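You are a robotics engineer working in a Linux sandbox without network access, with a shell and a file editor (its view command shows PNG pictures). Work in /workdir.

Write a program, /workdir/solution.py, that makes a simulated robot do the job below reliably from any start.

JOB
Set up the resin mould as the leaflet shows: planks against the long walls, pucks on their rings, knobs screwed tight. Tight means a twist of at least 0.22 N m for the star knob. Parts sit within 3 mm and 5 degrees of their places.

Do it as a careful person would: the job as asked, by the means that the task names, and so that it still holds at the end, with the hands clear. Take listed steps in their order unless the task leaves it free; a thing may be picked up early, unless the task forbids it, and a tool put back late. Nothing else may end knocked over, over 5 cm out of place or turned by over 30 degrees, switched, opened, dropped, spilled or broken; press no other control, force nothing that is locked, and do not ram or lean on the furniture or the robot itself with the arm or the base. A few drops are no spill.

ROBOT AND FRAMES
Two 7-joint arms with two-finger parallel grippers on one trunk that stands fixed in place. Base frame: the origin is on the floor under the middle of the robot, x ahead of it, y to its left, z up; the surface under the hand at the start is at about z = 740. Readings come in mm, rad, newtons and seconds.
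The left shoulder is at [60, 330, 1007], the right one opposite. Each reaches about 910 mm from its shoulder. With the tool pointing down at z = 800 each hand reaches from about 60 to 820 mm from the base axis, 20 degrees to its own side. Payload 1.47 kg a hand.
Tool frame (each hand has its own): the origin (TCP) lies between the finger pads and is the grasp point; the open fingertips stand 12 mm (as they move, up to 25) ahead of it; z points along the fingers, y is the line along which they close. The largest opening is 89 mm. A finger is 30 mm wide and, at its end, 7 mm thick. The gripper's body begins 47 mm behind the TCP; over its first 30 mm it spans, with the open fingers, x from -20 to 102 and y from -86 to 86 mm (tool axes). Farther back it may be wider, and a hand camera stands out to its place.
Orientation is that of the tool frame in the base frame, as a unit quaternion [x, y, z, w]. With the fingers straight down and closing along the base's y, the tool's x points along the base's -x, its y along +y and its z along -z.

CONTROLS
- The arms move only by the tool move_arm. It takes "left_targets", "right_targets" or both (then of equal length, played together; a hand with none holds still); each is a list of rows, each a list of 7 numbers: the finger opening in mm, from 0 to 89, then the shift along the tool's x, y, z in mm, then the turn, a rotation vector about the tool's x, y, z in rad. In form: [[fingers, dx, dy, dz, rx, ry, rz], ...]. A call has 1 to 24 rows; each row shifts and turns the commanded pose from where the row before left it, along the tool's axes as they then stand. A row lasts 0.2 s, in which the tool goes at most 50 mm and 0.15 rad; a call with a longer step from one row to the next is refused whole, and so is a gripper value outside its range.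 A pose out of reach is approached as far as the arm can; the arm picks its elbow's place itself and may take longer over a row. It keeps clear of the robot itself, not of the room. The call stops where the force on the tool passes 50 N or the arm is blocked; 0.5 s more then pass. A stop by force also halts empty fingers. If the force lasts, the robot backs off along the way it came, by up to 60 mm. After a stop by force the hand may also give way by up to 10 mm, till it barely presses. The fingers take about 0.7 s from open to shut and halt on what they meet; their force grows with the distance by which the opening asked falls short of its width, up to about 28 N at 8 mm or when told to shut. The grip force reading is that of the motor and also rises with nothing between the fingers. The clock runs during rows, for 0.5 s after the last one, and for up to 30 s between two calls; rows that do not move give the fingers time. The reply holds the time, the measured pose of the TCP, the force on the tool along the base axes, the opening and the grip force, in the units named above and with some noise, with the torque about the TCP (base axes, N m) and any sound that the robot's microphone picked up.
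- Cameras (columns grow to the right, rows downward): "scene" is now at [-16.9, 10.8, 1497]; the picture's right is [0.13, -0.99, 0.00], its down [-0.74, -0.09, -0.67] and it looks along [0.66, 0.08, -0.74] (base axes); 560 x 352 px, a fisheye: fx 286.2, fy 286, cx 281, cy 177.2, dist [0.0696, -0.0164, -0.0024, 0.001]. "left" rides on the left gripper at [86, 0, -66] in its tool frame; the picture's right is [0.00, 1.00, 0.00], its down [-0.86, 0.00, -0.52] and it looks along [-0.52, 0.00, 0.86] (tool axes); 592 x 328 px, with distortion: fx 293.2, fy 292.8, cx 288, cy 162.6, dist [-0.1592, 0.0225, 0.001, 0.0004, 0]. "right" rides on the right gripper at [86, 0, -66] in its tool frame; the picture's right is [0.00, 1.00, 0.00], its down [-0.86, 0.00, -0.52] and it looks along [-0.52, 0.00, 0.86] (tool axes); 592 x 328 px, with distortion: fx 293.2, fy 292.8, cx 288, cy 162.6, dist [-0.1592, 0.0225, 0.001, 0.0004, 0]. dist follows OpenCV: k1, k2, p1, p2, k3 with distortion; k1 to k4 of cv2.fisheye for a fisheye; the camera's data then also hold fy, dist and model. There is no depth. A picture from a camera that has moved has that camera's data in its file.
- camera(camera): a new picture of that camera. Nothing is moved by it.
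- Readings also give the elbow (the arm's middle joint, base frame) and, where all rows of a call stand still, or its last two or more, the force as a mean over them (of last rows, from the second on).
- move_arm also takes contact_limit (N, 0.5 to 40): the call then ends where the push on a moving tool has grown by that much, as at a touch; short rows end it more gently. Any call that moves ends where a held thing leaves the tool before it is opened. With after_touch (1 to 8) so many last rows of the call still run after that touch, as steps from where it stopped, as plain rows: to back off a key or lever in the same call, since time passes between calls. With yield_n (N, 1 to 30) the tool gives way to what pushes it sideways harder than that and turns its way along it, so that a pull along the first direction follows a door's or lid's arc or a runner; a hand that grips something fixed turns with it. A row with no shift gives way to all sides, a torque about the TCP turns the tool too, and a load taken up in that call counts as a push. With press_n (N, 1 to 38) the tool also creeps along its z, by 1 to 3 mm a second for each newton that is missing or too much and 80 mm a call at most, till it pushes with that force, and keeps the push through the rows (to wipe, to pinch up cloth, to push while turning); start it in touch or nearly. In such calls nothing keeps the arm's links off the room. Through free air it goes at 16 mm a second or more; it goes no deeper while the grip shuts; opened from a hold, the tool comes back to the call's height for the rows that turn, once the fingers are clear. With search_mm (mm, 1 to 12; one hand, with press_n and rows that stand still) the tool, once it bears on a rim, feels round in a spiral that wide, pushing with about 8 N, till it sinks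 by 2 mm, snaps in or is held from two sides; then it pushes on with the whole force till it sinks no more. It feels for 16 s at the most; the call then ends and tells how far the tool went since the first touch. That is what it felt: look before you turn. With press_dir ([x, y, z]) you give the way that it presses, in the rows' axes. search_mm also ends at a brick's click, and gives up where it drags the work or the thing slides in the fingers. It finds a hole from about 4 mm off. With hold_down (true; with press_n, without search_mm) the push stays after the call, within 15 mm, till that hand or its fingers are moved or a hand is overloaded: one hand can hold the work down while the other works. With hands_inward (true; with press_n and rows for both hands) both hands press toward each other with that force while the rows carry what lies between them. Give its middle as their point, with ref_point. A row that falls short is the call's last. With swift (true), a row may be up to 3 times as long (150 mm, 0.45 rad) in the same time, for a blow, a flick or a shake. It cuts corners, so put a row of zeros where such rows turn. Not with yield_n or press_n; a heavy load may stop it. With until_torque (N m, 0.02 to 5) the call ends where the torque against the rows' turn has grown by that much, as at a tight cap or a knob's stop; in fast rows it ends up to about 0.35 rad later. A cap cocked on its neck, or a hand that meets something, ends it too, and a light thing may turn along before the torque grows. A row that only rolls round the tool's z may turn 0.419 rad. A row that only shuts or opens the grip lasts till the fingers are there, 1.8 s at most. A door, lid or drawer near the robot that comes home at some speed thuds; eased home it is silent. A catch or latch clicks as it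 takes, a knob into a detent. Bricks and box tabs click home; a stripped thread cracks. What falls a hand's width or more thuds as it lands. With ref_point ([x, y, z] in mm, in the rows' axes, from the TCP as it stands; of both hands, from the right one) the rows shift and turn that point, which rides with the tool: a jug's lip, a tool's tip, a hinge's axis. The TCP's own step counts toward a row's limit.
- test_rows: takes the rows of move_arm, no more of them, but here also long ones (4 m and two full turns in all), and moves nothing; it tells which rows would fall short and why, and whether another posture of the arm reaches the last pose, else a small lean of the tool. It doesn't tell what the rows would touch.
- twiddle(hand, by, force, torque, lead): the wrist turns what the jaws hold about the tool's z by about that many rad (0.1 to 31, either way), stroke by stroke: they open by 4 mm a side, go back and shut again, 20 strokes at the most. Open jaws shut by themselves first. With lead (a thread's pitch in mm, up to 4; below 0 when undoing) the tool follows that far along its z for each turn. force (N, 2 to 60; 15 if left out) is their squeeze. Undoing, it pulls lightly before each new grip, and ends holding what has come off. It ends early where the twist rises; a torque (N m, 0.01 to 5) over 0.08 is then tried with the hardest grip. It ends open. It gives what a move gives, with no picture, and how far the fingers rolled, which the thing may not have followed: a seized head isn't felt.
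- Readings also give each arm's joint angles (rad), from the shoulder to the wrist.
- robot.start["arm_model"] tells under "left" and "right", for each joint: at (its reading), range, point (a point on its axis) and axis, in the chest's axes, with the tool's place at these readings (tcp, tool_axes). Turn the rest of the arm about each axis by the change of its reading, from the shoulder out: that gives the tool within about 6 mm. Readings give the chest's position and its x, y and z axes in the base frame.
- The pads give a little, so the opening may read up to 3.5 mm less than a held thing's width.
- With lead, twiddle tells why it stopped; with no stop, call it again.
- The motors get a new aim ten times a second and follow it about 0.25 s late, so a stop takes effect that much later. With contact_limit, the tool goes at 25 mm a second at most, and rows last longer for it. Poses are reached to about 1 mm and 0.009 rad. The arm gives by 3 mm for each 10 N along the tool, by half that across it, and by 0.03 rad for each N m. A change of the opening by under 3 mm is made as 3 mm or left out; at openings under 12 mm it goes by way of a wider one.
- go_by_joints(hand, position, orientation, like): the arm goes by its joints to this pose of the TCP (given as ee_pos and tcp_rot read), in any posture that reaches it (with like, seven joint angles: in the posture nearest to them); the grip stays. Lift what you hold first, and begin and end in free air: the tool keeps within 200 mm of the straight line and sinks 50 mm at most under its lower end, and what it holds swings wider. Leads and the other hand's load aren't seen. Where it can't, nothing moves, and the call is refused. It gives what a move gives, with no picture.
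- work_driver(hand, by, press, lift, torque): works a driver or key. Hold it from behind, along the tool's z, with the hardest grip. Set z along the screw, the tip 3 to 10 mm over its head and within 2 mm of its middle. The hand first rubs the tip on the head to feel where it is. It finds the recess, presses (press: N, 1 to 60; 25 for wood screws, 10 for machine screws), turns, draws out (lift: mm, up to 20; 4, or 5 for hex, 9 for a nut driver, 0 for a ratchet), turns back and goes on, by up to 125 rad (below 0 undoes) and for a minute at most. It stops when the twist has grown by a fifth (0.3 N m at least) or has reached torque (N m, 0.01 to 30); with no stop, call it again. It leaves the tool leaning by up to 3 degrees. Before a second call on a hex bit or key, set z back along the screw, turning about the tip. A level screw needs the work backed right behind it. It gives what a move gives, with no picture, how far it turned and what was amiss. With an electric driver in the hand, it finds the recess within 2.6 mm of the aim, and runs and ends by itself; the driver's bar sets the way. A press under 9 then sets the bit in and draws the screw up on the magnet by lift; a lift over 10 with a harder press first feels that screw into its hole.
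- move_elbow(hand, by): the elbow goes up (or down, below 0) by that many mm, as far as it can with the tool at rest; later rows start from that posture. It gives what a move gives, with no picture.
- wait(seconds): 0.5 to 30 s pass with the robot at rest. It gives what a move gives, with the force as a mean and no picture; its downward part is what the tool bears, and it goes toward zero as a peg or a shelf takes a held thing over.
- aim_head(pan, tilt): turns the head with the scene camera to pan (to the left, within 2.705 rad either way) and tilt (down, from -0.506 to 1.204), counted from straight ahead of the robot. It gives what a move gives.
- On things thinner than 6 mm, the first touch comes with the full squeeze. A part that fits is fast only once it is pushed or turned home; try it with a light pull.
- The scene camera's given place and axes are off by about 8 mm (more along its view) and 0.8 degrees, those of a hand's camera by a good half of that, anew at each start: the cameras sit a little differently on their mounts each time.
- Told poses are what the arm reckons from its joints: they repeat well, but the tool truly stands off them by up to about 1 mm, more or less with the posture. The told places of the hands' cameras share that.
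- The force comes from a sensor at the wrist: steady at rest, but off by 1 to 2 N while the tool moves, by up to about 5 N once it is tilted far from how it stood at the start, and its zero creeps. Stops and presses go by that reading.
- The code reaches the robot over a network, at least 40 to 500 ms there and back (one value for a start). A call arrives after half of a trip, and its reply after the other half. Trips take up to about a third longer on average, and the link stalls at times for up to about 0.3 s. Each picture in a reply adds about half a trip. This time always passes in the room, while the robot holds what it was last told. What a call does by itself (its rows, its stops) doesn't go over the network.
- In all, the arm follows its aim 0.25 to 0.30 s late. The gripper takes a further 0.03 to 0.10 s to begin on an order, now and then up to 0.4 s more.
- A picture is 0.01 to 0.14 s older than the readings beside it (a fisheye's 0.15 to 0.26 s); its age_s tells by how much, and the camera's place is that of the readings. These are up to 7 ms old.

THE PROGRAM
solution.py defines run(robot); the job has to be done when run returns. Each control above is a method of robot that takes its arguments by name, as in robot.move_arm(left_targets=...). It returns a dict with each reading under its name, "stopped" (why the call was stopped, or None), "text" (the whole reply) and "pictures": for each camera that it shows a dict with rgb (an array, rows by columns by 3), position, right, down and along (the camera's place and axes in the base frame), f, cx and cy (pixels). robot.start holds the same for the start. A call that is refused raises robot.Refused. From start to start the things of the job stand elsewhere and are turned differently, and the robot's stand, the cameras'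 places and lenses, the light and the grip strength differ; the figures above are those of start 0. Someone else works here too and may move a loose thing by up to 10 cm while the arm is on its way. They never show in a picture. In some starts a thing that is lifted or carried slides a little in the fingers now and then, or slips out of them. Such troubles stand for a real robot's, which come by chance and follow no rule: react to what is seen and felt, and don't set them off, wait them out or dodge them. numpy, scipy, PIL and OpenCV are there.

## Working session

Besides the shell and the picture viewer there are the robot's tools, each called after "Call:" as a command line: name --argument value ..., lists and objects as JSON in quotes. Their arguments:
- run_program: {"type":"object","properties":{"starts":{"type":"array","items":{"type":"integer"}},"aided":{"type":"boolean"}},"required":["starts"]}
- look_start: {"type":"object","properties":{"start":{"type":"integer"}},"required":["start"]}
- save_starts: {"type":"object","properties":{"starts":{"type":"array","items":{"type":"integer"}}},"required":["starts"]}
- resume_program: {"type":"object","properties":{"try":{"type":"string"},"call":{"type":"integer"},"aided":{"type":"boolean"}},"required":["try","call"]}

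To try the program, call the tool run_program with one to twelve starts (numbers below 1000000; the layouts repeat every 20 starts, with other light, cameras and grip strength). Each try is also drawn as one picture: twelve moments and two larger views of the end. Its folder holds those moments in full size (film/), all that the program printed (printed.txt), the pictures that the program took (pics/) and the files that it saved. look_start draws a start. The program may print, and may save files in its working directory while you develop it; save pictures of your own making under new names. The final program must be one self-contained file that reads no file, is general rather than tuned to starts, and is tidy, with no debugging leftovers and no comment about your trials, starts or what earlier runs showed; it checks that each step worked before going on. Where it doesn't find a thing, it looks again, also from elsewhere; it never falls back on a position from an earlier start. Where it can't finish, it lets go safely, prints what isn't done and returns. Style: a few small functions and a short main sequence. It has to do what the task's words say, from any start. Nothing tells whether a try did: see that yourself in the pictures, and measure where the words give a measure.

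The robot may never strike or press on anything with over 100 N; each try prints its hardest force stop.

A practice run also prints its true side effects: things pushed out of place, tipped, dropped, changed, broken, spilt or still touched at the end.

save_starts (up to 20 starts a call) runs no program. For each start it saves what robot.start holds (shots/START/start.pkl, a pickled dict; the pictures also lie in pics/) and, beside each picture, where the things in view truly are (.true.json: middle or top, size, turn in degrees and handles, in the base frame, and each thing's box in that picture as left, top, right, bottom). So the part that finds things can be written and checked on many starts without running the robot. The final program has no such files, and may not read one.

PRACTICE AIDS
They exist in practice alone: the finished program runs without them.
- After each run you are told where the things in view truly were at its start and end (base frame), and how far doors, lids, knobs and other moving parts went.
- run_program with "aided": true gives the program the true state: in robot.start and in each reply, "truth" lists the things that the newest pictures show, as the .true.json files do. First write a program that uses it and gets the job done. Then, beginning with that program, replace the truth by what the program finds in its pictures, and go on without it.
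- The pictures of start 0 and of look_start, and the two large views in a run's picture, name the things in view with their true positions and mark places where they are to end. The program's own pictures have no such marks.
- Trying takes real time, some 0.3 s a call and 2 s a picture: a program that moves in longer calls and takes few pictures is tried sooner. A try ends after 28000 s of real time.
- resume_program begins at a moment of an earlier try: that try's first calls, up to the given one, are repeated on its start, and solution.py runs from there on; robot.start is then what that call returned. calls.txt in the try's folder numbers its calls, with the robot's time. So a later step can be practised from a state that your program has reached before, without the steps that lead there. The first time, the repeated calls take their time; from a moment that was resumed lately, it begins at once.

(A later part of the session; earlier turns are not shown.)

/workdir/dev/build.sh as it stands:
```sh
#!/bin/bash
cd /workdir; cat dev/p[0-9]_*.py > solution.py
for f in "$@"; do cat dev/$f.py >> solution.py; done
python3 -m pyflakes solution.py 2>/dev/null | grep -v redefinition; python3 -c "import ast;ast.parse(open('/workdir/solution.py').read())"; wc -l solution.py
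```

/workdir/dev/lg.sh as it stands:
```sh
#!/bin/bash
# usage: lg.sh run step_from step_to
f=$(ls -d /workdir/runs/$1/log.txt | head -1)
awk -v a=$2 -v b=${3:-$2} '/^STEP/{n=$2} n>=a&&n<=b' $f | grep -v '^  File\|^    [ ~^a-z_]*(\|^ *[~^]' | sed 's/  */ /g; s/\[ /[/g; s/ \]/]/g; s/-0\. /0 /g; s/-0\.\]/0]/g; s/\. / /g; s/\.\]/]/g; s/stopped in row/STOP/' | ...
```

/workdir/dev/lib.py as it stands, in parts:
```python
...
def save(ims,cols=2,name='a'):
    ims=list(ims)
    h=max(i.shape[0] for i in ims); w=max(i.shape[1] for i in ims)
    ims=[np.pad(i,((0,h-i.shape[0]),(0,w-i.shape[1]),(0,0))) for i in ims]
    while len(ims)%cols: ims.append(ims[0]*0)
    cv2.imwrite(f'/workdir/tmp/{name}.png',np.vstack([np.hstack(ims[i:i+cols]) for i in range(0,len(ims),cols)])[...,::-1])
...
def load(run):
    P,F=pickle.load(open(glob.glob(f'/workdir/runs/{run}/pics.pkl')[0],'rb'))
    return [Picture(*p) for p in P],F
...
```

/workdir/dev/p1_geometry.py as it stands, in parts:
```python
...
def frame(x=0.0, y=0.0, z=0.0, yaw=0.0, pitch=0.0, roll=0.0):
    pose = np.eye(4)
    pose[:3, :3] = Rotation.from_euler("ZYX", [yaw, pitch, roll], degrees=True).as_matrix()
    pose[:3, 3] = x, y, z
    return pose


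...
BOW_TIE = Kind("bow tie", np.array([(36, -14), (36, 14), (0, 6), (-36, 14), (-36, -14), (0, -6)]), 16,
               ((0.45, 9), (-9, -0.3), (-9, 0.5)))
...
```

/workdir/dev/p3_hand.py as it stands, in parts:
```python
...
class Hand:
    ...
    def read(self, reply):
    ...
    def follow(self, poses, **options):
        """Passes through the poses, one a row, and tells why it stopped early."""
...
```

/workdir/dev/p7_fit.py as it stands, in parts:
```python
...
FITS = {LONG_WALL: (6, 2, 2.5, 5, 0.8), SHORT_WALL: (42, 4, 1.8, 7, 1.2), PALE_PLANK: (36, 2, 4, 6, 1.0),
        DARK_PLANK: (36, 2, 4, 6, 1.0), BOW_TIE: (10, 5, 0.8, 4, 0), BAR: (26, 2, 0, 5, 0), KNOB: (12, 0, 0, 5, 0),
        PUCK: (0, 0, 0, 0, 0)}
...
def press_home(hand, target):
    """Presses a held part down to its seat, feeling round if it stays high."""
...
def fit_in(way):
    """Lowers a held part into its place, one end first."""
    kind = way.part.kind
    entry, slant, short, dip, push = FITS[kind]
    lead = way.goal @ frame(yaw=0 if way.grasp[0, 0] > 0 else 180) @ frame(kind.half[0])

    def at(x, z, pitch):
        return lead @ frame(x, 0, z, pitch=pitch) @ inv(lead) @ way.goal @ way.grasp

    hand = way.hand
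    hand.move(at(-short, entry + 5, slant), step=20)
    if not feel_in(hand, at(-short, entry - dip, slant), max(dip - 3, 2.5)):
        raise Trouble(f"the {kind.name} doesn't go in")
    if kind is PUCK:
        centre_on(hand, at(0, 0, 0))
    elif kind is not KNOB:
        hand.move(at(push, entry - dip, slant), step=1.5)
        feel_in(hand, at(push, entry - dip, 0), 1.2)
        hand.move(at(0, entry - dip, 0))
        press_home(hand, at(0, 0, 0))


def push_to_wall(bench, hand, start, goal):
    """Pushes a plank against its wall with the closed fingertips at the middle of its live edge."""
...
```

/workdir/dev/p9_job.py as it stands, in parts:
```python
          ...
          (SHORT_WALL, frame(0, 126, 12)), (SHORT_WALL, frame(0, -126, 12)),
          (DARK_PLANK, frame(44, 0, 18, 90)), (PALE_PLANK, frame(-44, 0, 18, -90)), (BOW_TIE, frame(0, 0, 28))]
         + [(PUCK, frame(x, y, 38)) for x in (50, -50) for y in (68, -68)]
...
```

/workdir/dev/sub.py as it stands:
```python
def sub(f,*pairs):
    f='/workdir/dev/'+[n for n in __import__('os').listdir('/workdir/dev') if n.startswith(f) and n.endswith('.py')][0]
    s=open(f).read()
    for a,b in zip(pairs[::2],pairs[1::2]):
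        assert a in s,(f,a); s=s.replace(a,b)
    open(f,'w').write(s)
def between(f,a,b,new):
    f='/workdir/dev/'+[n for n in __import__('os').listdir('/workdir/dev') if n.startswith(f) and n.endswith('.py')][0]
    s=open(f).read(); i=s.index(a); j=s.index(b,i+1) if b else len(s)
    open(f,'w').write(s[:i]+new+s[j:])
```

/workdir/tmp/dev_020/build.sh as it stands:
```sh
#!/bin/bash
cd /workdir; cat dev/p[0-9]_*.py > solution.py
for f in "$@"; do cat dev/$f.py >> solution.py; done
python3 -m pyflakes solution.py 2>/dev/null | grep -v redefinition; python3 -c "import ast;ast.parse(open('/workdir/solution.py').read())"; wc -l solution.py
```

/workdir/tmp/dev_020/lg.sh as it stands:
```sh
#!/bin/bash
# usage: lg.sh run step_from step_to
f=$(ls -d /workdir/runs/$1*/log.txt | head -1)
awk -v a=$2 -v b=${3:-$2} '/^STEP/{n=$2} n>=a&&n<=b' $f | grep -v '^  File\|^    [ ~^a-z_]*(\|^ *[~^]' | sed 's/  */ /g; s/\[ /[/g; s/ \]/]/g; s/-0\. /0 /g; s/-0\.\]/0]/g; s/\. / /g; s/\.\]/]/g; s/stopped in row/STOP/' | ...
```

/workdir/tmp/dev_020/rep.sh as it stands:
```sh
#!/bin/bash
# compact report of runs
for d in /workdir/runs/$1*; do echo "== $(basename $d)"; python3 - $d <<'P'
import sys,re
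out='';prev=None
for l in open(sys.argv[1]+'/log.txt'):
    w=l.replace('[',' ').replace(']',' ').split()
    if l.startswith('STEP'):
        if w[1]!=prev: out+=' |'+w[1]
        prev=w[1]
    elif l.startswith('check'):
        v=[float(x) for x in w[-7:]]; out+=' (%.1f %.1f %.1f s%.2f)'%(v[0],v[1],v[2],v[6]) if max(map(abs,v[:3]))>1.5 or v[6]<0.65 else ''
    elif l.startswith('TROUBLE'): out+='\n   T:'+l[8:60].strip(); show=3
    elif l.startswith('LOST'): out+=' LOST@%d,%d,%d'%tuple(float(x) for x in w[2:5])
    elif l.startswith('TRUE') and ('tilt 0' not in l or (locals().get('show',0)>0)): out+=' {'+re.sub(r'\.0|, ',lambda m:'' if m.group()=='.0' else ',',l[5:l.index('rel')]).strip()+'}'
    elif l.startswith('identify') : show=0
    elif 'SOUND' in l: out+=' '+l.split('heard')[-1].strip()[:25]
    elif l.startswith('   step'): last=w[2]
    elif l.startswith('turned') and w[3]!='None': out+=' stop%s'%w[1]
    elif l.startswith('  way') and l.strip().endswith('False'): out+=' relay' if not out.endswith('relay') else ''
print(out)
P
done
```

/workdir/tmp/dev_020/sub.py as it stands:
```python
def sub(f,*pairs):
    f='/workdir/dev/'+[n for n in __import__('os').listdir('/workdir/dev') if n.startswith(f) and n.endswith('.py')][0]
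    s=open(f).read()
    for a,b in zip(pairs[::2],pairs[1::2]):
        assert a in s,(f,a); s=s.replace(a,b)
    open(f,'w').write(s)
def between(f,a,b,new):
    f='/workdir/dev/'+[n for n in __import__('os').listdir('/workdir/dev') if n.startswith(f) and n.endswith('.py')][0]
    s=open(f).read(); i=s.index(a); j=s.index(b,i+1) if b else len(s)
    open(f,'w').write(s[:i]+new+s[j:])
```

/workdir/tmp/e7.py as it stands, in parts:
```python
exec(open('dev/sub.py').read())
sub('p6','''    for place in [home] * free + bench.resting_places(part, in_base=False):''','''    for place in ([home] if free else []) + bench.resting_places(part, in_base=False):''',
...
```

View /workdir/start0/pics/000_scene.png

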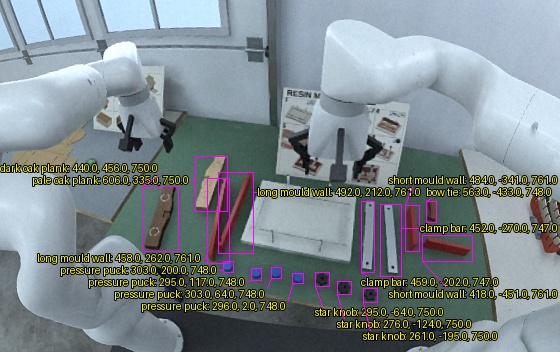

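```bash
cd /workdir; cat > tmp/e.py <<'E'
exec(open('dev/sub.py').read())
sub('p9','(BOW_TIE, frame(0, 0, 28))','(BOW_TIE, frame(0, 0, 30))')
sub('p7','BOW_TIE: (10, 5, 0.8, 4, 0)','BOW_TIE: (8, 5, 0.8, 4, 0)','''        press_home(hand, at(0, 0, 0))
''','''        press_home(hand, at(0, 0, 0))
    if kind is BOW_TIE:     # its ends push both planks back against their walls
        hand.follow([at(x, 0.5, 0) for x in (0, 1.3, 1.3, -1.3, -1.3, 0)])
''')
E
python3 tmp/e.py; cat > dev/ev.py <<'E'
import sys,glob,pickle,numpy as np
N={'long':[(76,0,33),(-76,0,33)],'short':[(0,126,33),(0,-126,33)],'dark':[(44,0,28)],'pale':[(-44,0,28)],'bow':[(0,0,38)],
'pressure':[(x,y,46.5) for x in(50,-50) for y in(68,-68)],'clamp':[(0,68,62),(0,-68,62)],'star':[(x,y,79.5) for x in(105,-105) for y in(68,-68)]}
def ev(L):
    L=[t for t in L if t['name'].split()[0] in N]
    c=np.mean([t['centre'][:2] for t in L if 'wall' in t['name']],0); a=np.radians(-6)
    for it in range(4):
        R=np.array([[np.cos(a),-np.sin(a)],[np.sin(a),np.cos(a)]]); A=[];B=[];out=[]
        for t in L:
            k=t['name'].split()[0]; p=(np.array(t['centre'][:2])-c)@R; q=min(N[k],key=lambda q:np.hypot(*(p-q[:2])))
            e=np.r_[p-q[:2],t['centre'][2]-740-q[2]]; out.append((k,q,e,t))
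            if k in('long','short','star') and np.linalg.norm(e)<8: A+=[[1,0,-q[1]],[0,1,q[0]]];B+=list(e[:2])
        d=np.linalg.lstsq(np.array(A,float),np.array(B),rcond=None)[0]; c=c+R@d[:2]; a+=d[2]
    return 'n=%d base %.0f,%.0f,%.1f '%(len(L),*c,np.degrees(a))+' '.join('%s%s:%s%s'%(k[:5],q[:2],np.round(e,1).tolist(),' tilt%d'%t['tilt'] if t['tilt']>1 else '') for k,q,e,t in out if np.linalg.norm(e)>1.5 or t['tilt']>1).replace(', ',',')
if __name__=='__main__':
  for f in sorted(glob.glob(f'/workdir/runs/{sys.argv[1]}*/truth.pkl')):
    T=pickle.load(open(f,'rb'))
    try: print(f.split('/')[3],ev(T[-1][1])[:400])
    except Exception as e: print(f,e)
E
python3 dev/ev.py 023; python3 dev/ev.py 020; dev/build.sh dbg
```

```text
023_start1 n=16 base 641,-44,-5.8 clamp(0,-68):[-11.3,-140.9,-55.0] clamp(0,-68):[17.3,-205.4,-55.0] bow(0,0):[-46.5,-437.6,-30.0] press(-50,68):[-154.9,77.4,-38.5] press(-50,68):[-161.2,20.4,-38.5] press(-50,68):[-159.8,-43.7,-38.5] press(-50,-68):[-123.1,-11.6,-38.5] star(-105,-68):[-57.4,-67.8,-69.5] star(-105,-68):[-116.6,-98.9,-69.5] star(-105,-68):[-77.3,-179.3,-69.5]
023_start12 n=15 base 488,-143,-5.8 bow(0,0):[1.3,-0.9,0.0] press(50,68):[-1.6,1.3,-0.5]
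023_start13 n=16 base 586,-44,-6.7 
023_start5 n=16 base 539,-96,-5.6 clamp(0,68):[1.1,1.1,0.0] pale(-44,0):[2.6,0.6,0.0] bow(0,0):[1.9,-0.2,0.0]
020_start15 n=16 base 682,8,-4.5 press(-50,68):[2.1,-1.6,-0.5] press(50,68):[0.5,-2.8,-0.5] press(50,-68):[2.0,0.9,-0.5] star(-105,-68):[-55.8,-36.0,-69.5] star(105,68):[3.6,-2.2,42.5] star(-105,-68):[-103.2,-147.1,-69.5]
/workdir/runs/020_start2/truth.pkl 1-dimensional array given. Array must be two-dimensional
020_start7 n=16 base 492,-145,-6.0 pale(-44,0):[2.0,0.3,0.0] press(-50,68):[1.9,0.0,-0.5] press(50,68):[1.3,1.4,-0.5]
020_start9 n=16 base 641,6,-5.9 press(-50,-68):[0.9,-1.2,-0.5] star(-105,-68):[-85.0,-18.9,-69.5] star(105,68):[-0.7,2.4,41.5] star(-105,-68):[-88.4,-150.9,-69.5]
1469 solution.py
```

Call:
run_program --starts '[21,22,23,29,35,34,37,31]' --aided true

```text
start 21: the program ran to its end; ended at 1683 s after 945 calls; force stops 0; side effects: none; picture: runs/024_start21/film.png
truly, at the start (base frame, mm): long mould wall middle [642.0, 162.0, 761.0], turned -6.0 degrees; short mould wall middle [571.0, -405.0, 761.0], turned 6.0 degrees; clamp bar middle [609.0, -251.0, 747.0], turned -6.0 degrees; long mould wall middle [726.0, 231.0, 761.0], turned -2.0 degrees; short mould wall middle [700.0, -432.0, 761.0], turned -82.0 degrees; clamp bar middle [631.0, -318.0, 747.0], turned -4.0 degrees; pale oak plank middle [644.0, 285.0, 750.0], turned 0.0 degrees; dark oak plank middle [640.0, 429.0, 750.0], turned -33.0 degrees; bow tie middle [549.0, -475.0, 748.0], turned 87.0 degrees; pressure puck middle [452.0, 121.0, 748.0], turned -105.0 degrees; pressure puck middle [440.0, 65.0, 748.0], turned -37.0 degrees; pressure puck middle [435.0, 1.0, 748.0], turned -88.0 degrees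; pressure puck middle [461.0, -106.0, 748.0], turned -88.0 degrees; star knob middle [466.0, -163.0, 750.0], turned -90.0 degrees; star knob middle [404.0, -188.0, 750.0], turned -135.0 degrees; star knob middle [435.0, -272.0, 750.0], turned -133.0 degrees
truly, at the end (base frame, mm): long mould wall middle [715.0, -52.0, 773.0], turned 84.0 degrees; short mould wall middle [625.0, -169.0, 773.0], turned -6.0 degrees; clamp bar middle [632.0, -110.0, 802.0], turned -6.0 degrees; long mould wall middle [563.0, -35.0, 773.0], turned -96.0 degrees; short mould wall middle [652.0, 82.0, 773.0], turned -6.0 degrees; clamp bar middle [647.0, 25.0, 802.0], turned -6.0 degrees; pale oak plank middle [596.0, -38.0, 768.0], turned -96.0 degrees; dark oak plank middle [683.0, -48.0, 768.0], turned 84.0 degrees; bow tie middle [640.0, -43.0, 778.0], turned 84.0 degrees; pressure puck middle [682.0, -115.0, 786.0], turned -146.0 degrees; star knob middle [542.0, 36.0, 819.0], turned -86.0 degrees; star knob middle [527.0, -99.0, 819.0], turned 34.0 degrees; star knob middle [736.0, -122.0, 819.0], turned 160.0 degrees; star knob middle [751.0, 13.0, 819.0], turned 173.0 degrees
17 the fingers missed the star knob
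calls 945 time 1682.8

start 22: the program ran to its end; ended at 2206 s after 1082 calls; force stops 0; side effects: none; picture: runs/024_start22/film.png
truly, at the start (base frame, mm): long mould wall middle [692.0, 262.0, 761.0], turned -6.0 degrees; short mould wall middle [717.0, -283.0, 761.0], turned 7.0 degrees; clamp bar middle [715.0, -161.0, 747.0], turned 1.0 degrees; long mould wall middle [712.0, 331.0, 761.0], turned -4.0 degrees; short mould wall middle [690.0, -411.0, 761.0], turned -38.0 degrees; clamp bar middle [652.0, -236.0, 747.0], turned 0.0 degrees; pale oak plank middle [736.0, 408.0, 750.0], turned -6.0 degrees; dark oak plank middle [770.0, 534.0, 750.0], turned -10.0 degrees; bow tie middle [497.0, -296.0, 748.0], turned -90.0 degrees; pressure puck middle [504.0, 233.0, 748.0], turned -112.0 degrees; pressure puck middle [521.0, 172.0, 748.0], turned -92.0 degrees; pressure puck middle [508.0, 119.0, 748.0], turned -92.0 degrees; pressure puck middle [493.0, 66.0, 748.0], turned 159.0 degrees; star knob middle [517.0, -1.0, 750.0], turned -95.0 degrees; star knob middle [466.0, -85.0, 750.0], turned -76.0 degrees; star knob middle [514.0, -153.0, 750.0], turned -39.0 degrees
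truly, at the end (base frame, mm): long mould wall middle [765.0, 51.0, 773.0], turned 85.0 degrees; short mould wall middle [701.0, 184.0, 773.0], turned -5.0 degrees; clamp bar middle [684.0, -9.0, 801.0], turned -5.0 degrees; long mould wall middle [613.0, 65.0, 773.0], turned -95.0 degrees; short mould wall middle [678.0, -68.0, 773.0], turned -5.0 degrees; clamp bar middle [696.0, 126.0, 802.0], turned -6.0 degrees; pale oak plank middle [646.0, 61.0, 768.0], turned -95.0 degrees; dark oak plank middle [733.0, 53.0, 768.0], turned 85.0 degrees; bow tie middle [690.0, 57.0, 778.0], turned -95.0 degrees; pressure puck middle [745.0, 120.0, 786.0], turned -21.0 degrees; pressure puck middle [646.0, 129.0, 786.0], turned -52.0 degrees; pressure puck middle [634.0, -5.0, 786.0], turned 172.0 degrees; star knob middle [591.0, 135.0, 819.0], turned -85.0 degrees; star knob middle [578.0, 0.0, 819.0], turned 150.0 degrees; star knob middle [787.0, -20.0, 819.0], turned 160.0 degrees; star knob middle [800.0, 116.0, 819.0], turned -113.0 degrees
3 the short wall slipped out
calls 1082 time 2205.0

start 23: the program ran to its end; ended at 1529 s after 841 calls; force stops 0; side effects: none; picture: runs/024_start23/film.png
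truly, at the start (base frame, mm): long mould wall middle [642.0, 212.0, 761.0], turned -6.0 degrees; short mould wall middle [592.0, -345.0, 761.0], turned 0.0 degrees; clamp bar middle [604.0, -208.0, 747.0], turned 0.0 degrees; long mould wall middle [674.0, 301.0, 761.0], turned 2.0 degrees; short mould wall middle [635.0, -380.0, 761.0], turned -6.0 degrees; clamp bar middle [671.0, -259.0, 747.0], turned 3.0 degrees; pale oak plank middle [773.0, 354.0, 750.0], turned 1.0 degrees; dark oak plank middle [697.0, 453.0, 750.0], turned -177.0 degrees; bow tie middle [643.0, -451.0, 748.0], turned 12.0 degrees; pressure puck middle [470.0, 177.0, 748.0], turned -92.0 degrees; pressure puck middle [470.0, 130.0, 748.0], turned -93.0 degrees; pressure puck middle [406.0, 91.0, 748.0], turned -33.0 degrees; pressure puck middle [433.0, 34.0, 748.0], turned -159.0 degrees; star knob middle [448.0, -27.0, 750.0], turned 117.0 degrees; star knob middle [464.0, -94.0, 750.0], turned -73.0 degrees; star knob middle [433.0, -209.0, 750.0], turned -32.0 degrees
truly, at the end (base frame, mm): long mould wall middle [714.0, -2.0, 773.0], turned 84.0 degrees; short mould wall middle [652.0, 132.0, 773.0], turned 174.0 degrees; clamp bar middle [646.0, 75.0, 802.0], turned 174.0 degrees; long mould wall middle [563.0, 14.0, 773.0], turned -96.0 degrees; short mould wall middle [625.0, -119.0, 773.0], turned -6.0 degrees; clamp bar middle [632.0, -60.0, 801.0], turned -6.0 degrees; pale oak plank middle [595.0, 12.0, 768.0], turned -96.0 degrees; dark oak plank middle [682.0, 2.0, 768.0], turned 84.0 degrees; bow tie middle [639.0, 7.0, 778.0], turned 84.0 degrees; pressure puck middle [581.0, -56.0, 786.0], turned -92.0 degrees; pressure puck middle [680.0, -66.0, 786.0], turned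 154.0 degrees; star knob middle [526.0, -50.0, 819.0], turned 93.0 degrees; star knob middle [750.0, 63.0, 819.0], turned 67.0 degrees; star knob middle [735.0, -72.0, 819.0], turned 109.0 degrees; star knob middle [541.0, 85.0, 819.0], turned 94.0 degrees
5 the fingers missed the dark plank
calls 841 time 1528.7

start 29: the program ran to its end; ended at 1514 s after 850 calls; force stops 0; side effects: none; picture: runs/024_start29/film.png
truly, at the start (base frame, mm): long mould wall middle [642.0, 212.0, 761.0], turned -6.0 degrees; short mould wall middle [621.0, -331.0, 761.0], turned 1.0 degrees; clamp bar middle [609.0, -201.0, 747.0], turned -6.0 degrees; long mould wall middle [660.0, 267.0, 761.0], turned -3.0 degrees; short mould wall middle [792.0, -383.0, 761.0], turned -85.0 degrees; clamp bar middle [623.0, -271.0, 747.0], turned 4.0 degrees; pale oak plank middle [654.0, 329.0, 750.0], turned -6.0 degrees; dark oak plank middle [598.0, 446.0, 750.0], turned -21.0 degrees; bow tie middle [437.0, -428.0, 748.0], turned -41.0 degrees; pressure puck middle [460.0, 183.0, 748.0], turned -103.0 degrees; pressure puck middle [453.0, 119.0, 748.0], turned -85.0 degrees; pressure puck middle [454.0, 59.0, 748.0], turned 133.0 degrees; pressure puck middle [448.0, 2.0, 748.0], turned -90.0 degrees; star knob middle [442.0, -61.0, 750.0], turned -116.0 degrees; star knob middle [461.0, -131.0, 750.0], turned -74.0 degrees; star knob middle [426.0, -192.0, 750.0], turned -5.0 degrees
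truly, at the end (base frame, mm): long mould wall middle [563.0, 15.0, 773.0], turned -96.0 degrees; short mould wall middle [625.0, -118.0, 773.0], turned -6.0 degrees; clamp bar middle [631.0, -60.0, 802.0], turned -6.0 degrees; long mould wall middle [714.0, -1.0, 773.0], turned 84.0 degrees; short mould wall middle [652.0, 132.0, 773.0], turned -6.0 degrees; clamp bar middle [646.0, 75.0, 802.0], turned 173.0 degrees; pale oak plank middle [595.0, 12.0, 768.0], turned -96.0 degrees; dark oak plank middle [682.0, 3.0, 768.0], turned 84.0 degrees; bow tie middle [639.0, 7.0, 778.0], turned -96.0 degrees; pressure puck middle [581.0, -55.0, 786.0], turned 156.0 degrees; pressure puck middle [680.0, -66.0, 786.0], turned -139.0 degrees; star knob middle [541.0, 86.0, 819.0], turned -146.0 degrees; star knob middle [750.0, 64.0, 819.0], turned 66.0 degrees; star knob middle [735.0, -72.0, 819.0], turned -81.0 degrees; star knob middle [526.0, -49.0, 819.0], turned 34.0 degrees
calls 850 time 1514.0

start 35: the program ran to its end; ended at 756 s after 380 calls; force stops 0; side effects: none; picture: runs/024_start35/film.png
truly, at the start (base frame, mm): long mould wall middle [692.0, 212.0, 761.0], turned -6.0 degrees; short mould wall middle [676.0, -317.0, 761.0], turned 4.0 degrees; clamp bar middle [623.0, -193.0, 747.0], turned -1.0 degrees; long mould wall middle [691.0, 269.0, 761.0], turned -3.0 degrees; short mould wall middle [637.0, -480.0, 761.0], turned -108.0 degrees; clamp bar middle [709.0, -264.0, 747.0], turned -6.0 degrees; pale oak plank middle [655.0, 336.0, 750.0], turned 5.0 degrees; dark oak plank middle [637.0, 487.0, 750.0], turned -34.0 degrees; bow tie middle [521.0, -371.0, 748.0], turned -2.0 degrees; pressure puck middle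 [506.0, 214.0, 748.0], turned -13.0 degrees; pressure puck middle [490.0, 133.0, 748.0], turned -95.0 degrees; pressure puck middle [494.0, 54.0, 748.0], turned 23.0 degrees; pressure puck middle [487.0, -6.0, 748.0], turned -113.0 degrees; star knob middle [513.0, -82.0, 750.0], turned -113.0 degrees; star knob middle [448.0, -68.0, 750.0], turned 134.0 degrees; star knob middle [457.0, -190.0, 750.0], turned -57.0 degrees
truly, at the end (base frame, mm): long mould wall middle [767.0, -2.0, 773.0], turned 84.0 degrees; short mould wall middle [679.0, -119.0, 773.0], turned -6.0 degrees; clamp bar middle [623.0, -193.0, 747.0], turned -1.0 degrees; long mould wall middle [615.0, 14.0, 773.0], turned -96.0 degrees; short mould wall middle [705.0, 132.0, 773.0], turned 174.0 degrees; clamp bar middle [709.0, -264.0, 747.0], turned -6.0 degrees; pale oak plank middle [647.0, 12.0, 768.0], turned -96.0 degrees; dark oak plank middle [736.0, 2.0, 768.0], turned 84.0 degrees; bow tie middle [521.0, -371.0, 748.0], turned -2.0 degrees; pressure puck middle [506.0, 214.0, 748.0], turned -13.0 degrees; pressure puck middle [490.0, 133.0, 748.0], turned -95.0 degrees; pressure puck middle [494.0, 54.0, 748.0], turned 23.0 degrees; pressure puck middle [487.0, -6.0, 748.0], turned -113.0 degrees; star knob middle [513.0, -82.0, 750.0], turned -113.0 degrees; star knob middle [448.0, -68.0, 750.0], turned 134.0 degrees; star knob middle [457.0, -190.0, 750.0], turned -57.0 degrees
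7 the bow tie is not where it was seen
7 no bow tie is in sight
7 the bow tie is not where it was seen
7 no bow tie is in sight
7 the bow tie is not where it was seen
7 no bow tie is in sight
7 the bow tie is not where it was seen
7 no bow tie is in sight
Stopped: no bow tie is in sight. Not done: bow tie, puck, puck, puck, puck, clamp bar, clamp bar, star knob, star knob, star knob, star knob, tightening the star knobs.
calls 380 time 756.1

start 34: the program ran to its end; ended at 481 s after 246 calls; force stops 0; side effects: none; picture: runs/024_start34/film.png
truly, at the start (base frame, mm): long mould wall middle [542.0, 212.0, 761.0], turned -6.0 degrees; short mould wall middle [536.0, -326.0, 761.0], turned 3.0 degrees; clamp bar middle [540.0, -213.0, 747.0], turned 0.0 degrees; long mould wall middle [537.0, 279.0, 761.0], turned -11.0 degrees; short mould wall middle [403.0, -396.0, 761.0], turned 174.0 degrees; clamp bar middle [515.0, -272.0, 747.0], turned -6.0 degrees; pale oak plank middle [607.0, 356.0, 750.0], turned 0.0 degrees; dark oak plank middle [600.0, 482.0, 750.0], turned 12.0 degrees; bow tie middle [717.0, -395.0, 748.0], turned 70.0 degrees; pressure puck middle [355.0, 247.0, 748.0], turned -72.0 degrees; pressure puck middle [359.0, 168.0, 748.0], turned 47.0 degrees; pressure puck middle [322.0, 42.0, 748.0], turned -17.0 degrees; pressure puck middle [374.0, 65.0, 748.0], turned 6.0 degrees; star knob middle [363.0, -15.0, 750.0], turned -106.0 degrees; star knob middle [354.0, -130.0, 750.0], turned 122.0 degrees; star knob middle [360.0, -70.0, 750.0], turned -179.0 degrees
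truly, at the end (base frame, mm): long mould wall middle [470.0, -239.0, 771.0], turned -45.0 degrees; short mould wall middle [535.0, -326.0, 761.0], turned 3.0 degrees; clamp bar middle [540.0, -213.0, 747.0], turned 0.0 degrees; long mould wall middle [617.0, 0.0, 773.0], turned 84.0 degrees; short mould wall middle [403.0, -396.0, 761.0], turned 174.0 degrees; clamp bar middle [515.0, -272.0, 747.0], turned -6.0 degrees; pale oak plank middle [607.0, 356.0, 750.0], turned 0.0 degrees; dark oak plank middle [600.0, 482.0, 750.0], turned 12.0 degrees; bow tie middle [717.0, -395.0, 748.0], turned 70.0 degrees; pressure puck middle [355.0, 247.0, 748.0], turned -72.0 degrees; pressure puck middle [359.0, 168.0, 748.0], turned 47.0 degrees; pressure puck middle [322.0, 42.0, 748.0], turned -17.0 degrees; pressure puck middle [374.0, 65.0, 748.0], turned 6.0 degrees; star knob middle [363.0, -15.0, 750.0], turned -106.0 degrees; star knob middle [352.0, -129.0, 750.0], turned 119.0 degrees; star knob middle [360.0, -70.0, 750.0], turned -179.0 degrees
2 the long wall slipped out
2 the base is not where it was
2 the long wall slipped out
2 the fingers met something on their way to the lying long wall
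2 the right hand was stopped on its way
2 the fingers met something on their way to the lying long wall
2 the fingers met something on their way to the lying long wall
2 the long wall is not where it was seen
Stopped: the long wall is not where it was seen. Not done: long wall, short wall, short wall, dark plank, pale plank, bow tie, puck, puck, puck, puck, clamp bar, clamp bar, star knob, star knob, star knob, star knob, tightening the star knobs.
calls 246 time 480.7

start 37: the program ran to its end; ended at 1411 s after 766 calls; force stops 0; side effects: none; picture: runs/024_start37/film.png
truly, at the start (base frame, mm): long mould wall middle [596.0, 105.0, 761.0], turned 3.0 degrees; short mould wall middle [599.0, -465.0, 761.0], turned 16.0 degrees; clamp bar middle [586.0, -312.0, 747.0], turned 1.0 degrees; long mould wall middle [579.0, 151.0, 761.0], turned 0.0 degrees; short mould wall middle [464.0, -571.0, 761.0], turned -159.0 degrees; clamp bar middle [559.0, -398.0, 747.0], turned -6.0 degrees; pale oak plank middle [562.0, 233.0, 750.0], turned -6.0 degrees; dark oak plank middle [541.0, 377.0, 750.0], turned -19.0 degrees; bow tie middle [442.0, -480.0, 748.0], turned -52.0 degrees; pressure puck middle [399.0, 100.0, 748.0], turned -77.0 degrees; pressure puck middle [419.0, -26.0, 748.0], turned -109.0 degrees; pressure puck middle [378.0, 43.0, 748.0], turned -60.0 degrees; pressure puck middle [383.0, -98.0, 748.0], turned 74.0 degrees; star knob middle [391.0, -174.0, 750.0], turned -84.0 degrees; star knob middle [370.0, -229.0, 750.0], turned -96.0 degrees; star knob middle [382.0, -296.0, 750.0], turned -107.0 degrees
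truly, at the end (base frame, mm): long mould wall middle [665.0, -97.0, 773.0], turned 85.0 degrees; short mould wall middle [578.0, -216.0, 773.0], turned -5.0 degrees; clamp bar middle [583.0, -157.0, 802.0], turned -5.0 degrees; long mould wall middle [514.0, -83.0, 773.0], turned -95.0 degrees; short mould wall middle [601.0, 36.0, 773.0], turned 175.0 degrees; clamp bar middle [596.0, -21.0, 802.0], turned -5.0 degrees; pale oak plank middle [547.0, -85.0, 768.0], turned -95.0 degrees; dark oak plank middle [633.0, -93.0, 768.0], turned 85.0 degrees; bow tie middle [591.0, -90.0, 778.0], turned -95.0 degrees; pressure puck middle [533.0, -152.0, 786.0], turned -138.0 degrees; pressure puck middle [633.0, -161.0, 786.0], turned -117.0 degrees; star knob middle [479.0, -148.0, 819.0], turned -134.0 degrees; star knob middle [491.0, -13.0, 819.0], turned -45.0 degrees; star knob middle [688.0, -167.0, 819.0], turned 11.0 degrees; star knob middle [700.0, -32.0, 819.0], turned -61.0 degrees
2 the base is not where it was
8 the fingers missed the puck
calls 766 time 1410.9

start 31: the program ran to its end; ended at 1724 s after 893 calls; force stops 0; side effects: none; picture: runs/024_start31/film.png
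truly, at the start (base frame, mm): long mould wall middle [642.0, 162.0, 761.0], turned -6.0 degrees; short mould wall middle [693.0, -458.0, 761.0], turned 63.0 degrees; clamp bar middle [640.0, -254.0, 747.0], turned -2.0 degrees; long mould wall middle [621.0, 214.0, 761.0], turned -7.0 degrees; short mould wall middle [556.0, -538.0, 761.0], turned -93.0 degrees; clamp bar middle [652.0, -339.0, 747.0], turned 3.0 degrees; pale oak plank middle [607.0, 306.0, 750.0], turned 3.0 degrees; dark oak plank middle [700.0, 425.0, 750.0], turned 174.0 degrees; bow tie middle [488.0, -470.0, 748.0], turned -132.0 degrees; pressure puck middle [443.0, 141.0, 748.0], turned -99.0 degrees; pressure puck middle [464.0, 85.0, 748.0], turned -99.0 degrees; pressure puck middle [454.0, -2.0, 748.0], turned -87.0 degrees; pressure puck middle [460.0, -108.0, 748.0], turned -96.0 degrees; star knob middle [470.0, -185.0, 750.0], turned -88.0 degrees; star knob middle [407.0, -174.0, 750.0], turned -172.0 degrees; star knob middle [419.0, -271.0, 750.0], turned -76.0 degrees
truly, at the end (base frame, mm): long mould wall middle [721.0, -52.0, 773.0], turned 84.0 degrees; short mould wall middle [632.0, -170.0, 773.0], turned -6.0 degrees; clamp bar middle [639.0, -111.0, 802.0], turned -6.0 degrees; long mould wall middle [569.0, -36.0, 773.0], turned -96.0 degrees; short mould wall middle [658.0, 81.0, 773.0], turned -6.0 degrees; clamp bar middle [653.0, 24.0, 802.0], turned -6.0 degrees; pale oak plank middle [601.0, -39.0, 768.0], turned -96.0 degrees; dark oak plank middle [689.0, -48.0, 768.0], turned 84.0 degrees; bow tie middle [645.0, -43.0, 778.0], turned -96.0 degrees; pressure puck middle [588.0, -106.0, 786.0], turned -133.0 degrees; pressure puck middle [687.0, -117.0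, 786.0], turned -138.0 degrees; star knob middle [547.0, 34.0, 819.0], turned -86.0 degrees; star knob middle [533.0, -101.0, 819.0], turned -161.0 degrees; star knob middle [756.0, 13.0, 819.0], turned 61.0 degrees; star knob middle [742.0, -122.0, 819.0], turned -26.0 degrees
calls 893 time 1723.3
```

```bash
cd /workdir; dev/rep.sh 024 | cut -c1-420; python3 dev/ev.py 024 | cut -c1-200
```

```text
== 024_start21
 |1 |2 |3 (-0.2 -0.1 2.0 s0.86) |4 |5 (-0.4 -0.0 0.2 s0.56) |6 |7 |8 |9 |10 |11 |12 |13 |14 (1.5 -1.0 0.1 s0.39) (-0.3 -0.1 0.1 s0.57) |15 |16 |17
   T:the fingers missed the star knob <recover> {star knob [400,-287,750] -136 tilt 0} {star knob [751,12,820] 52 tilt 0} |18 tight@44 |19 tight@155 |20 tight@10 |21 tight@181
== 024_start22
 |1 relay |2 |3 relay
   T:the short wall slipped out <recover> {short mould wall [596,-114,761] -4 tilt 0} |4 |5 relay (-0.3 -0.5 0.2 s0.60) |6 |7 relay |8 |9 |10 |11 |12 relay |13 |14 (-0.3 -0.4 0.1 s0.53) |15 (1.0 -0.1 0.1 s0.46) |16 |17 |18 tight@39 |19 |20 tight@180 |21 |22 tight@55 |23 tight@9
== 024_start23
 |1 |2 |3 relay |4 |5
   T:the fingers missed the dark plank <recover> {dark oak plank [659,545,750] -173 tilt 0} |6 |7 |8 |9 |10 (0.7 -0.1 0.2 s0.62) |11 |12 |13 |14 (-0.2 -0.2 0.1 s0.63) |15 (0.3 -0.7 -0.1 s0.37) (-0.2 0.1 0.0 s0.46) |16 |17 |18 tight@22 |19 |20 tight@180 |21 |22 tight@85 |23 tight@2
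== 024_start29
 |1 |2 |3 <drag> <drag> <stand_up> <put_aside> |4 {short mould wall [654,133,773] -6 tilt 180} |5 |6 |7 |8 |9 |10 (1.0 1.2 0.2 s0.62) |11 |12 |13 |14 (-0.4 -0.2 0.1 s0.52) |15 (1.0 0.0 0.1 s0.47) |16 |17 |18 tight@84 |19 tight@85 |20 tight@180 |21 tight@181
== 024_start31
 |1 |2 |3 |4 (0.8 -0.0 1.7 s0.80) |5 |6 |7 |8 |9 (0.4 0.3 0.3 s0.60) |10 |11 |12 |13 |14 (1.0 -1.0 0.1 s0.49) |15 (-0.4 -0.4 0.0 s0.62) |16 |17 |18 tight@39 |19 tight@21 |20 tight@181 |21 tight@7
== 024_start34
 |1 |2
   T:the long wall slipped out <recover>
   T:the base is not where it was <recover> <put_aside>
   T:the long wall slipped out <recover> {long mould wall [543,202,746] -10 tilt 90}
   T:the fingers met something on their way to the lying <recover> <stand_up> <put_aside>
   T:the right hand was stopped on its way <recover> {long mould wall [470,-239,771] -45 tilt 98}
   T:the fingers met something on their way to the lying <recover>
   T:the fingers met something on their way to the lying <recover>
   T:the long wall is not where it was seen
== 024_start35
 |1 |2 |3 (-0.6 -0.1 1.9 s0.92) |4 |5 |6 |7
   T:the bow tie is not where it was seen <recover>
   T:no bow tie is in sight <recover>
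   T:the bow tie is not where it was seen <recover>
   T:no bow tie is in sight <recover>
   T:the bow tie is not where it was seen <recover>
   T:no bow tie is in sight <recover>
   T:the bow tie is not where it was seen <recover>
   T:no bow tie is in sight
== 024_start37
 |1 (0.2 -0.1 1.9 s1.00) |2
   T:the base is not where it was <recover> <put_aside> |3 (-0.1 0.0 1.8 s0.77) |4 |5 |6 |7 |8
   T:the fingers missed the puck <recover> {pressure puck [437,-97,748] -106 tilt 0} |9 |10 (0.5 1.0 0.3 s0.62) |11 |12 |13 |14 |15 |16 |17 |18 tight@21 |19 tight@185 |20 tight@181 |21 tight@210
024_start21 n=15 base 639,-43,-6.3 press(-50,-68):[-0.9,1.3,-0.5] press(50,-68):[0.7,1.4,-0.5]
024_start22 n=16 base 689,58,-5.3 clamp(0,-68):[1.1,0.9,-1.0]
024_start23 n=15 base 638,6,-6.1 clamp(0,-68):[0.9,1.3,-1.0]
024_start29 n=15 base 638,7,-6.2 short(0,126):[0.2,-0.4,0.0] tilt180
024_start31 n=16 base 645,-44,-5.9 
/workdir/runs/024_start34/truth.pkl 1-dimensional array given. Array must be two-dimensional
024_start35 n=16 base 692,6,-5.9 clamp(0,-68):[-47.5,-137.3,-55.0] clamp(0,-68):[45.4,-199.0,-55.0] bow(0,0):[-130.5,-392.9,-30.0] press(-50,68):[-156.0,119.4,-38.5] press(-50,68):[-163.5,37.2,-38.5] 
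024_start37 n=16 base 590,-90,-5.2 pale(-44,0):[1.2,1.1,0.0] bow(0,0):[1.5,0.1,0.0]
```

```bash
cd /workdir; dev/lg.sh 024_start35 7 | grep -v '^ [0-9]* [lr] ' | head -24; dev/lg.sh 024_start34 2 | grep -v '^ [0-9]* [lr] ' | head -70
```

```text
STEP 7 bow tie [0 0] call 234 base [692.2 6.9 -5.9]
TRUE pale oak plank [647.0, 12.0, 768.0] -96.0 tilt 0 rel [-45 0 28]
 way right cost 8.0 grasp [-3.6 0 29.7 0 -10 0] goal [0 0 30 0 0 0] slack 40 40 31 True
 refine 43 bow tie [-131.1 -393.8 0 93.8] moved [-1.3 0.8 1.2] 0.42
TROUBLE the bow tie is not where it was seen
DO recover
 base 44 [-1.1 -0.5 0.1] 0.82 0.83 True
STEP 7 bow tie [0 0] call 245 base [691 6.5 -5.9]
TROUBLE no bow tie is in sight
DO recover
 base 52 [-0.4 -0.1 0] 0.82 0.82 True
STEP 7 bow tie [0 0] call 271 base [690.6 6.5 -5.9]
 way right cost 7.6 grasp [-3.6 0 29.7 0 -10 0] goal [0 0 30 0 0 0] slack 40 41 31 True
 refine 54 bow tie [-129.9 -393.2 0 93.6] moved [1.6 1.1 1.1] 0.45
TROUBLE the bow tie is not where it was seen
DO recover
 base 55 [-0.2 0 0] 0.83 0.83 True
STEP 7 bow tie [0 0] call 281 base [690.3 6.5 -5.9]
TROUBLE no bow tie is in sight
DO recover
 base 63 [-0.1 0 0] 0.82 0.82 True
STEP 7 bow tie [0 0] call 307 base [690.3 6.5 -5.8]
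 way right cost 7.6 grasp [-3.6 0 29.7 0 -10 0] goal [0 0 30 0 0 0] slack 40 41 31 True
 refine 65 bow tie [-129.9 -393 0 93.5] moved [-1.3 0.8 1] 0.44
STEP 2 long wall [-76 0] call 76 base [540.6 7.5 -5.8]
TRUE long mould wall [617.0, 0.0, 773.0] 84.0 tilt 0 rel [77 0 33]
 way left cost 2.5 grasp [0 0 38.9 180 0 0] goal [-76 0 12 -90 0 0] slack 48 54 24.0 True
 refine 21 puck [-208.4 220.3 0 3.3] moved [1.5 0.7 -2.5] 0.95
 refine 21 long wall [-19.8 203.8 0 -0.2] moved [4.6 -0.7 -179.4] 0.97
 way left cost 0.3 grasp [0 0 38.9 0 0 0] goal [-76 0 12 -90 0 0] slack 47 54 24.0 True
TROUBLE the long wall slipped out
DO recover
 base 22 [0.2 -0.2 0.3] 0.69 0.69 True
STEP 2 long wall [-76 0] call 96 base [540.8 7.2 -5.5]
 way left cost 2.5 grasp [0 0 38.9 180 0 0] goal [-76 0 12 -90 0 0] slack 47 54 24.0 True
 refine 25 puck [-195.1 142.3 0 2.2] moved [0.4 -1.2 -3.3] 0.83
 refine 25 puck [-207.8 221.6 0 5.4] moved [1.4 0.8 -0.1] 0.96
 refine 25 long wall [-17.8 205.4 0 0.3] moved [0 0.6 179.6] 0.95
 way left cost 0.3 grasp [0 0 38.9 0 0 0] goal [-76 0 12 -90 0 0] slack 47 54 24.0 True
 align 26 long wall [0 0.4 -0.1 0 0 -0.1] 0.73 
 align 26 long wall [0 0 0.7 0.1 -0.4 0] 0.84 
 base 26 [0 0 0] 0.77 0.77 False
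TROUBLE the base is not where it was
DO recover
DO put_aside
 base 27 [0.1 0 0.1] 0.68 0.68 True
STEP 2 long wall [-76 0] call 122 base [540.9 7.2 -5.5]
 way left cost 1.5 grasp [0 0 38.9 0 0 0] goal [-76 0 12 -90 0 0] slack 48 54 24.0 True
 refine 30 puck [-195 142.8 0 -0.6] moved [0.4 -1 -6.1] 0.92
 refine 30 puck [-207.5 221.9 0 14.2] moved [1.5 0.8 8.7] 0.94
 refine 30 long wall [-17.1 205.5 0 0.3] moved [-2.4 -0.8 -0.9] 0.8
 refine 30 long wall [-17.1 205.5 0 0.3] moved [2.2 -0.3 179.7] 0.8
 way left cost 0.3 grasp [0 0 38.9 0 0 0] goal [-76 0 12 -90 0 0] slack 47 54 24.0 True
TROUBLE the long wall slipped out
DO recover
TRUE long mould wall [543.0, 202.0, 746.0] -10.0 tilt 90 rel [-17 194 6]
 base 31 [0.1 0 0] 0.68 0.68 True
STEP 2 long wall [-76 0] call 140 base [541 7.2 -5.5]
 way left cost 2.5 grasp [0 0 38.9 180 0 0] goal [-76 0 12 -90 0 0] slack 48 54 24.0 True
 refine 34 puck [-195.3 142.8 0 5.4] moved [0.2 -1 -0.1] 0.76
 refine 34 puck [-207.4 221.7 0 3.1] moved [1.6 0.6 -2.4] 0.96
 refine 34 long wall [-13.7 183.9 0 -4.1] moved [-0.5 10.5 178.9] 0.08
 refine 34 long wall [32.2 216 0 -4] moved [-1 12.5 0.3] -0.22
 refine 34 lying long wall [-16.7 194.5 0 175.8] moved [1.5 0.6 0.6] 0.99
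 way left cost 15.7 grasp [-55 0 25.7 0 0 0] goal [-16.7 194.5 55 -4.2 0 0] slack 35 52 48.5 True
TROUBLE the fingers met something on their way to the lying long wall
DO recover
 base 35 [0 0 0] 0.7 0.7 True
STEP 2 long wall [-76 0] call 156 base [541 7.2 -5.4]
 way left cost 2.5 grasp [0 0 38.9 180 0 0] goal [-76 0 12 -90 0 0] slack 48 54 24.0 True
 refine 38 puck [-194.9 142.8 0 2.8] moved [0.6 -1.2 -2.6] 0.89
 refine 38 puck [-207.3 221.9 0 5.8] moved [1.6 0.8 0.3] 0.97
 refine 38 long wall [-23.5 184.4 0 -4.3] moved [6.5 10.1 178.7] 0.1
 refine 38 long wall [-14.4 171.7 0 175.7] moved [-1.8 13.1 0.5] -0.24
 refine 38 lying long wall [-16.5 194.5 0 175.8] moved [2.5 0.6 -1.2] 0.99
 way left cost 15.3 grasp [-55 0 25.7 0 0 0] goal [-16.5 194.5 55 -4.2 0 0] slack 35 52 48.5 True
DO stand_up
 align 39 lying long wall [0 -0.2 0.2 0 0 0] 0.78 
 align 39 lying long wall [0 -1 10.3 0.1 -0.5 0.1] 0.57 
DO put_aside
 way right cost 1.7 grasp [0 0 38.9 0 0 0] goal [-76 0 12 -90 0 0] slack 38 52 24.0 True
 refine 41 long wall [-19.3 -479.9 0 -0.3] moved [0.7 0.1 -0.3] 0.97
 way right cost 1.5 grasp [0 0 38.9 0 0 0] goal [-76 0 12 -90 0 0] slack 38 52 24.0 True
TROUBLE the right hand was stopped on its way
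DO recover
TRUE long mould wall [470.0, -239.0, 771.0] -45.0 tilt 98 rel [-47 -252 31]
 base 42 [0 0 -0.1] 0.69 0.7 True
STEP 2 long wall [-76 0] call 201 base [541 7.2 -5.5]
 way right cost 4.8 grasp [-45 0 38.9 180 0 0] goal [-76 0 12 -90 0 0] slack 42 64 24.0 True
 refine 45 short wall [-108.2 -226.3 0 143.8] moved [-3.3 11.6 0.3] -0.16
 refine 45 clamp bar [20.5 -220 0 5.6] moved [0.4 -1.7 0.1] 0.9
 refine 45 bow tie [75.2 -340 0 144.8] moved [-5.1 -12.5 -12.3] 0.04
 refine 45 star knob [-172.8 -93.8 0 63.3] moved [-1.2 3 12.8] 0.35
 refine 45 star knob [-175.2 -153.1 0 65.5] moved [-3.4 6.6 45] 0.69
```

```bash
cd /workdir; dev/lg.sh 024_start37 2 | grep -B3 'TROUBLE'; cat > dev/t25.py <<'E'
exec(open('dev/lib.py').read())
ims=[]
for run,n in ('024_start35',43),('024_start34',26),('024_start37',22),('024_start35',44):
    P,F=load(run); p=P[n]; ims+=[p.data['rgb'],np.dstack([p.green*255]*3).astype(np.uint8)]
save(ims,2)
E
python3 dev/t25.py
```

```text
 align 22 long wall [0 -0.1 0.1 0.1 -0.1 0.1] 1.0 
 align 22 long wall [0 -0.1 3.8 0.1 -0.7 0.1] 1.0 
 base 22 [0 0 0] 0.8 0.8 False
TROUBLE the base is not where it was
```

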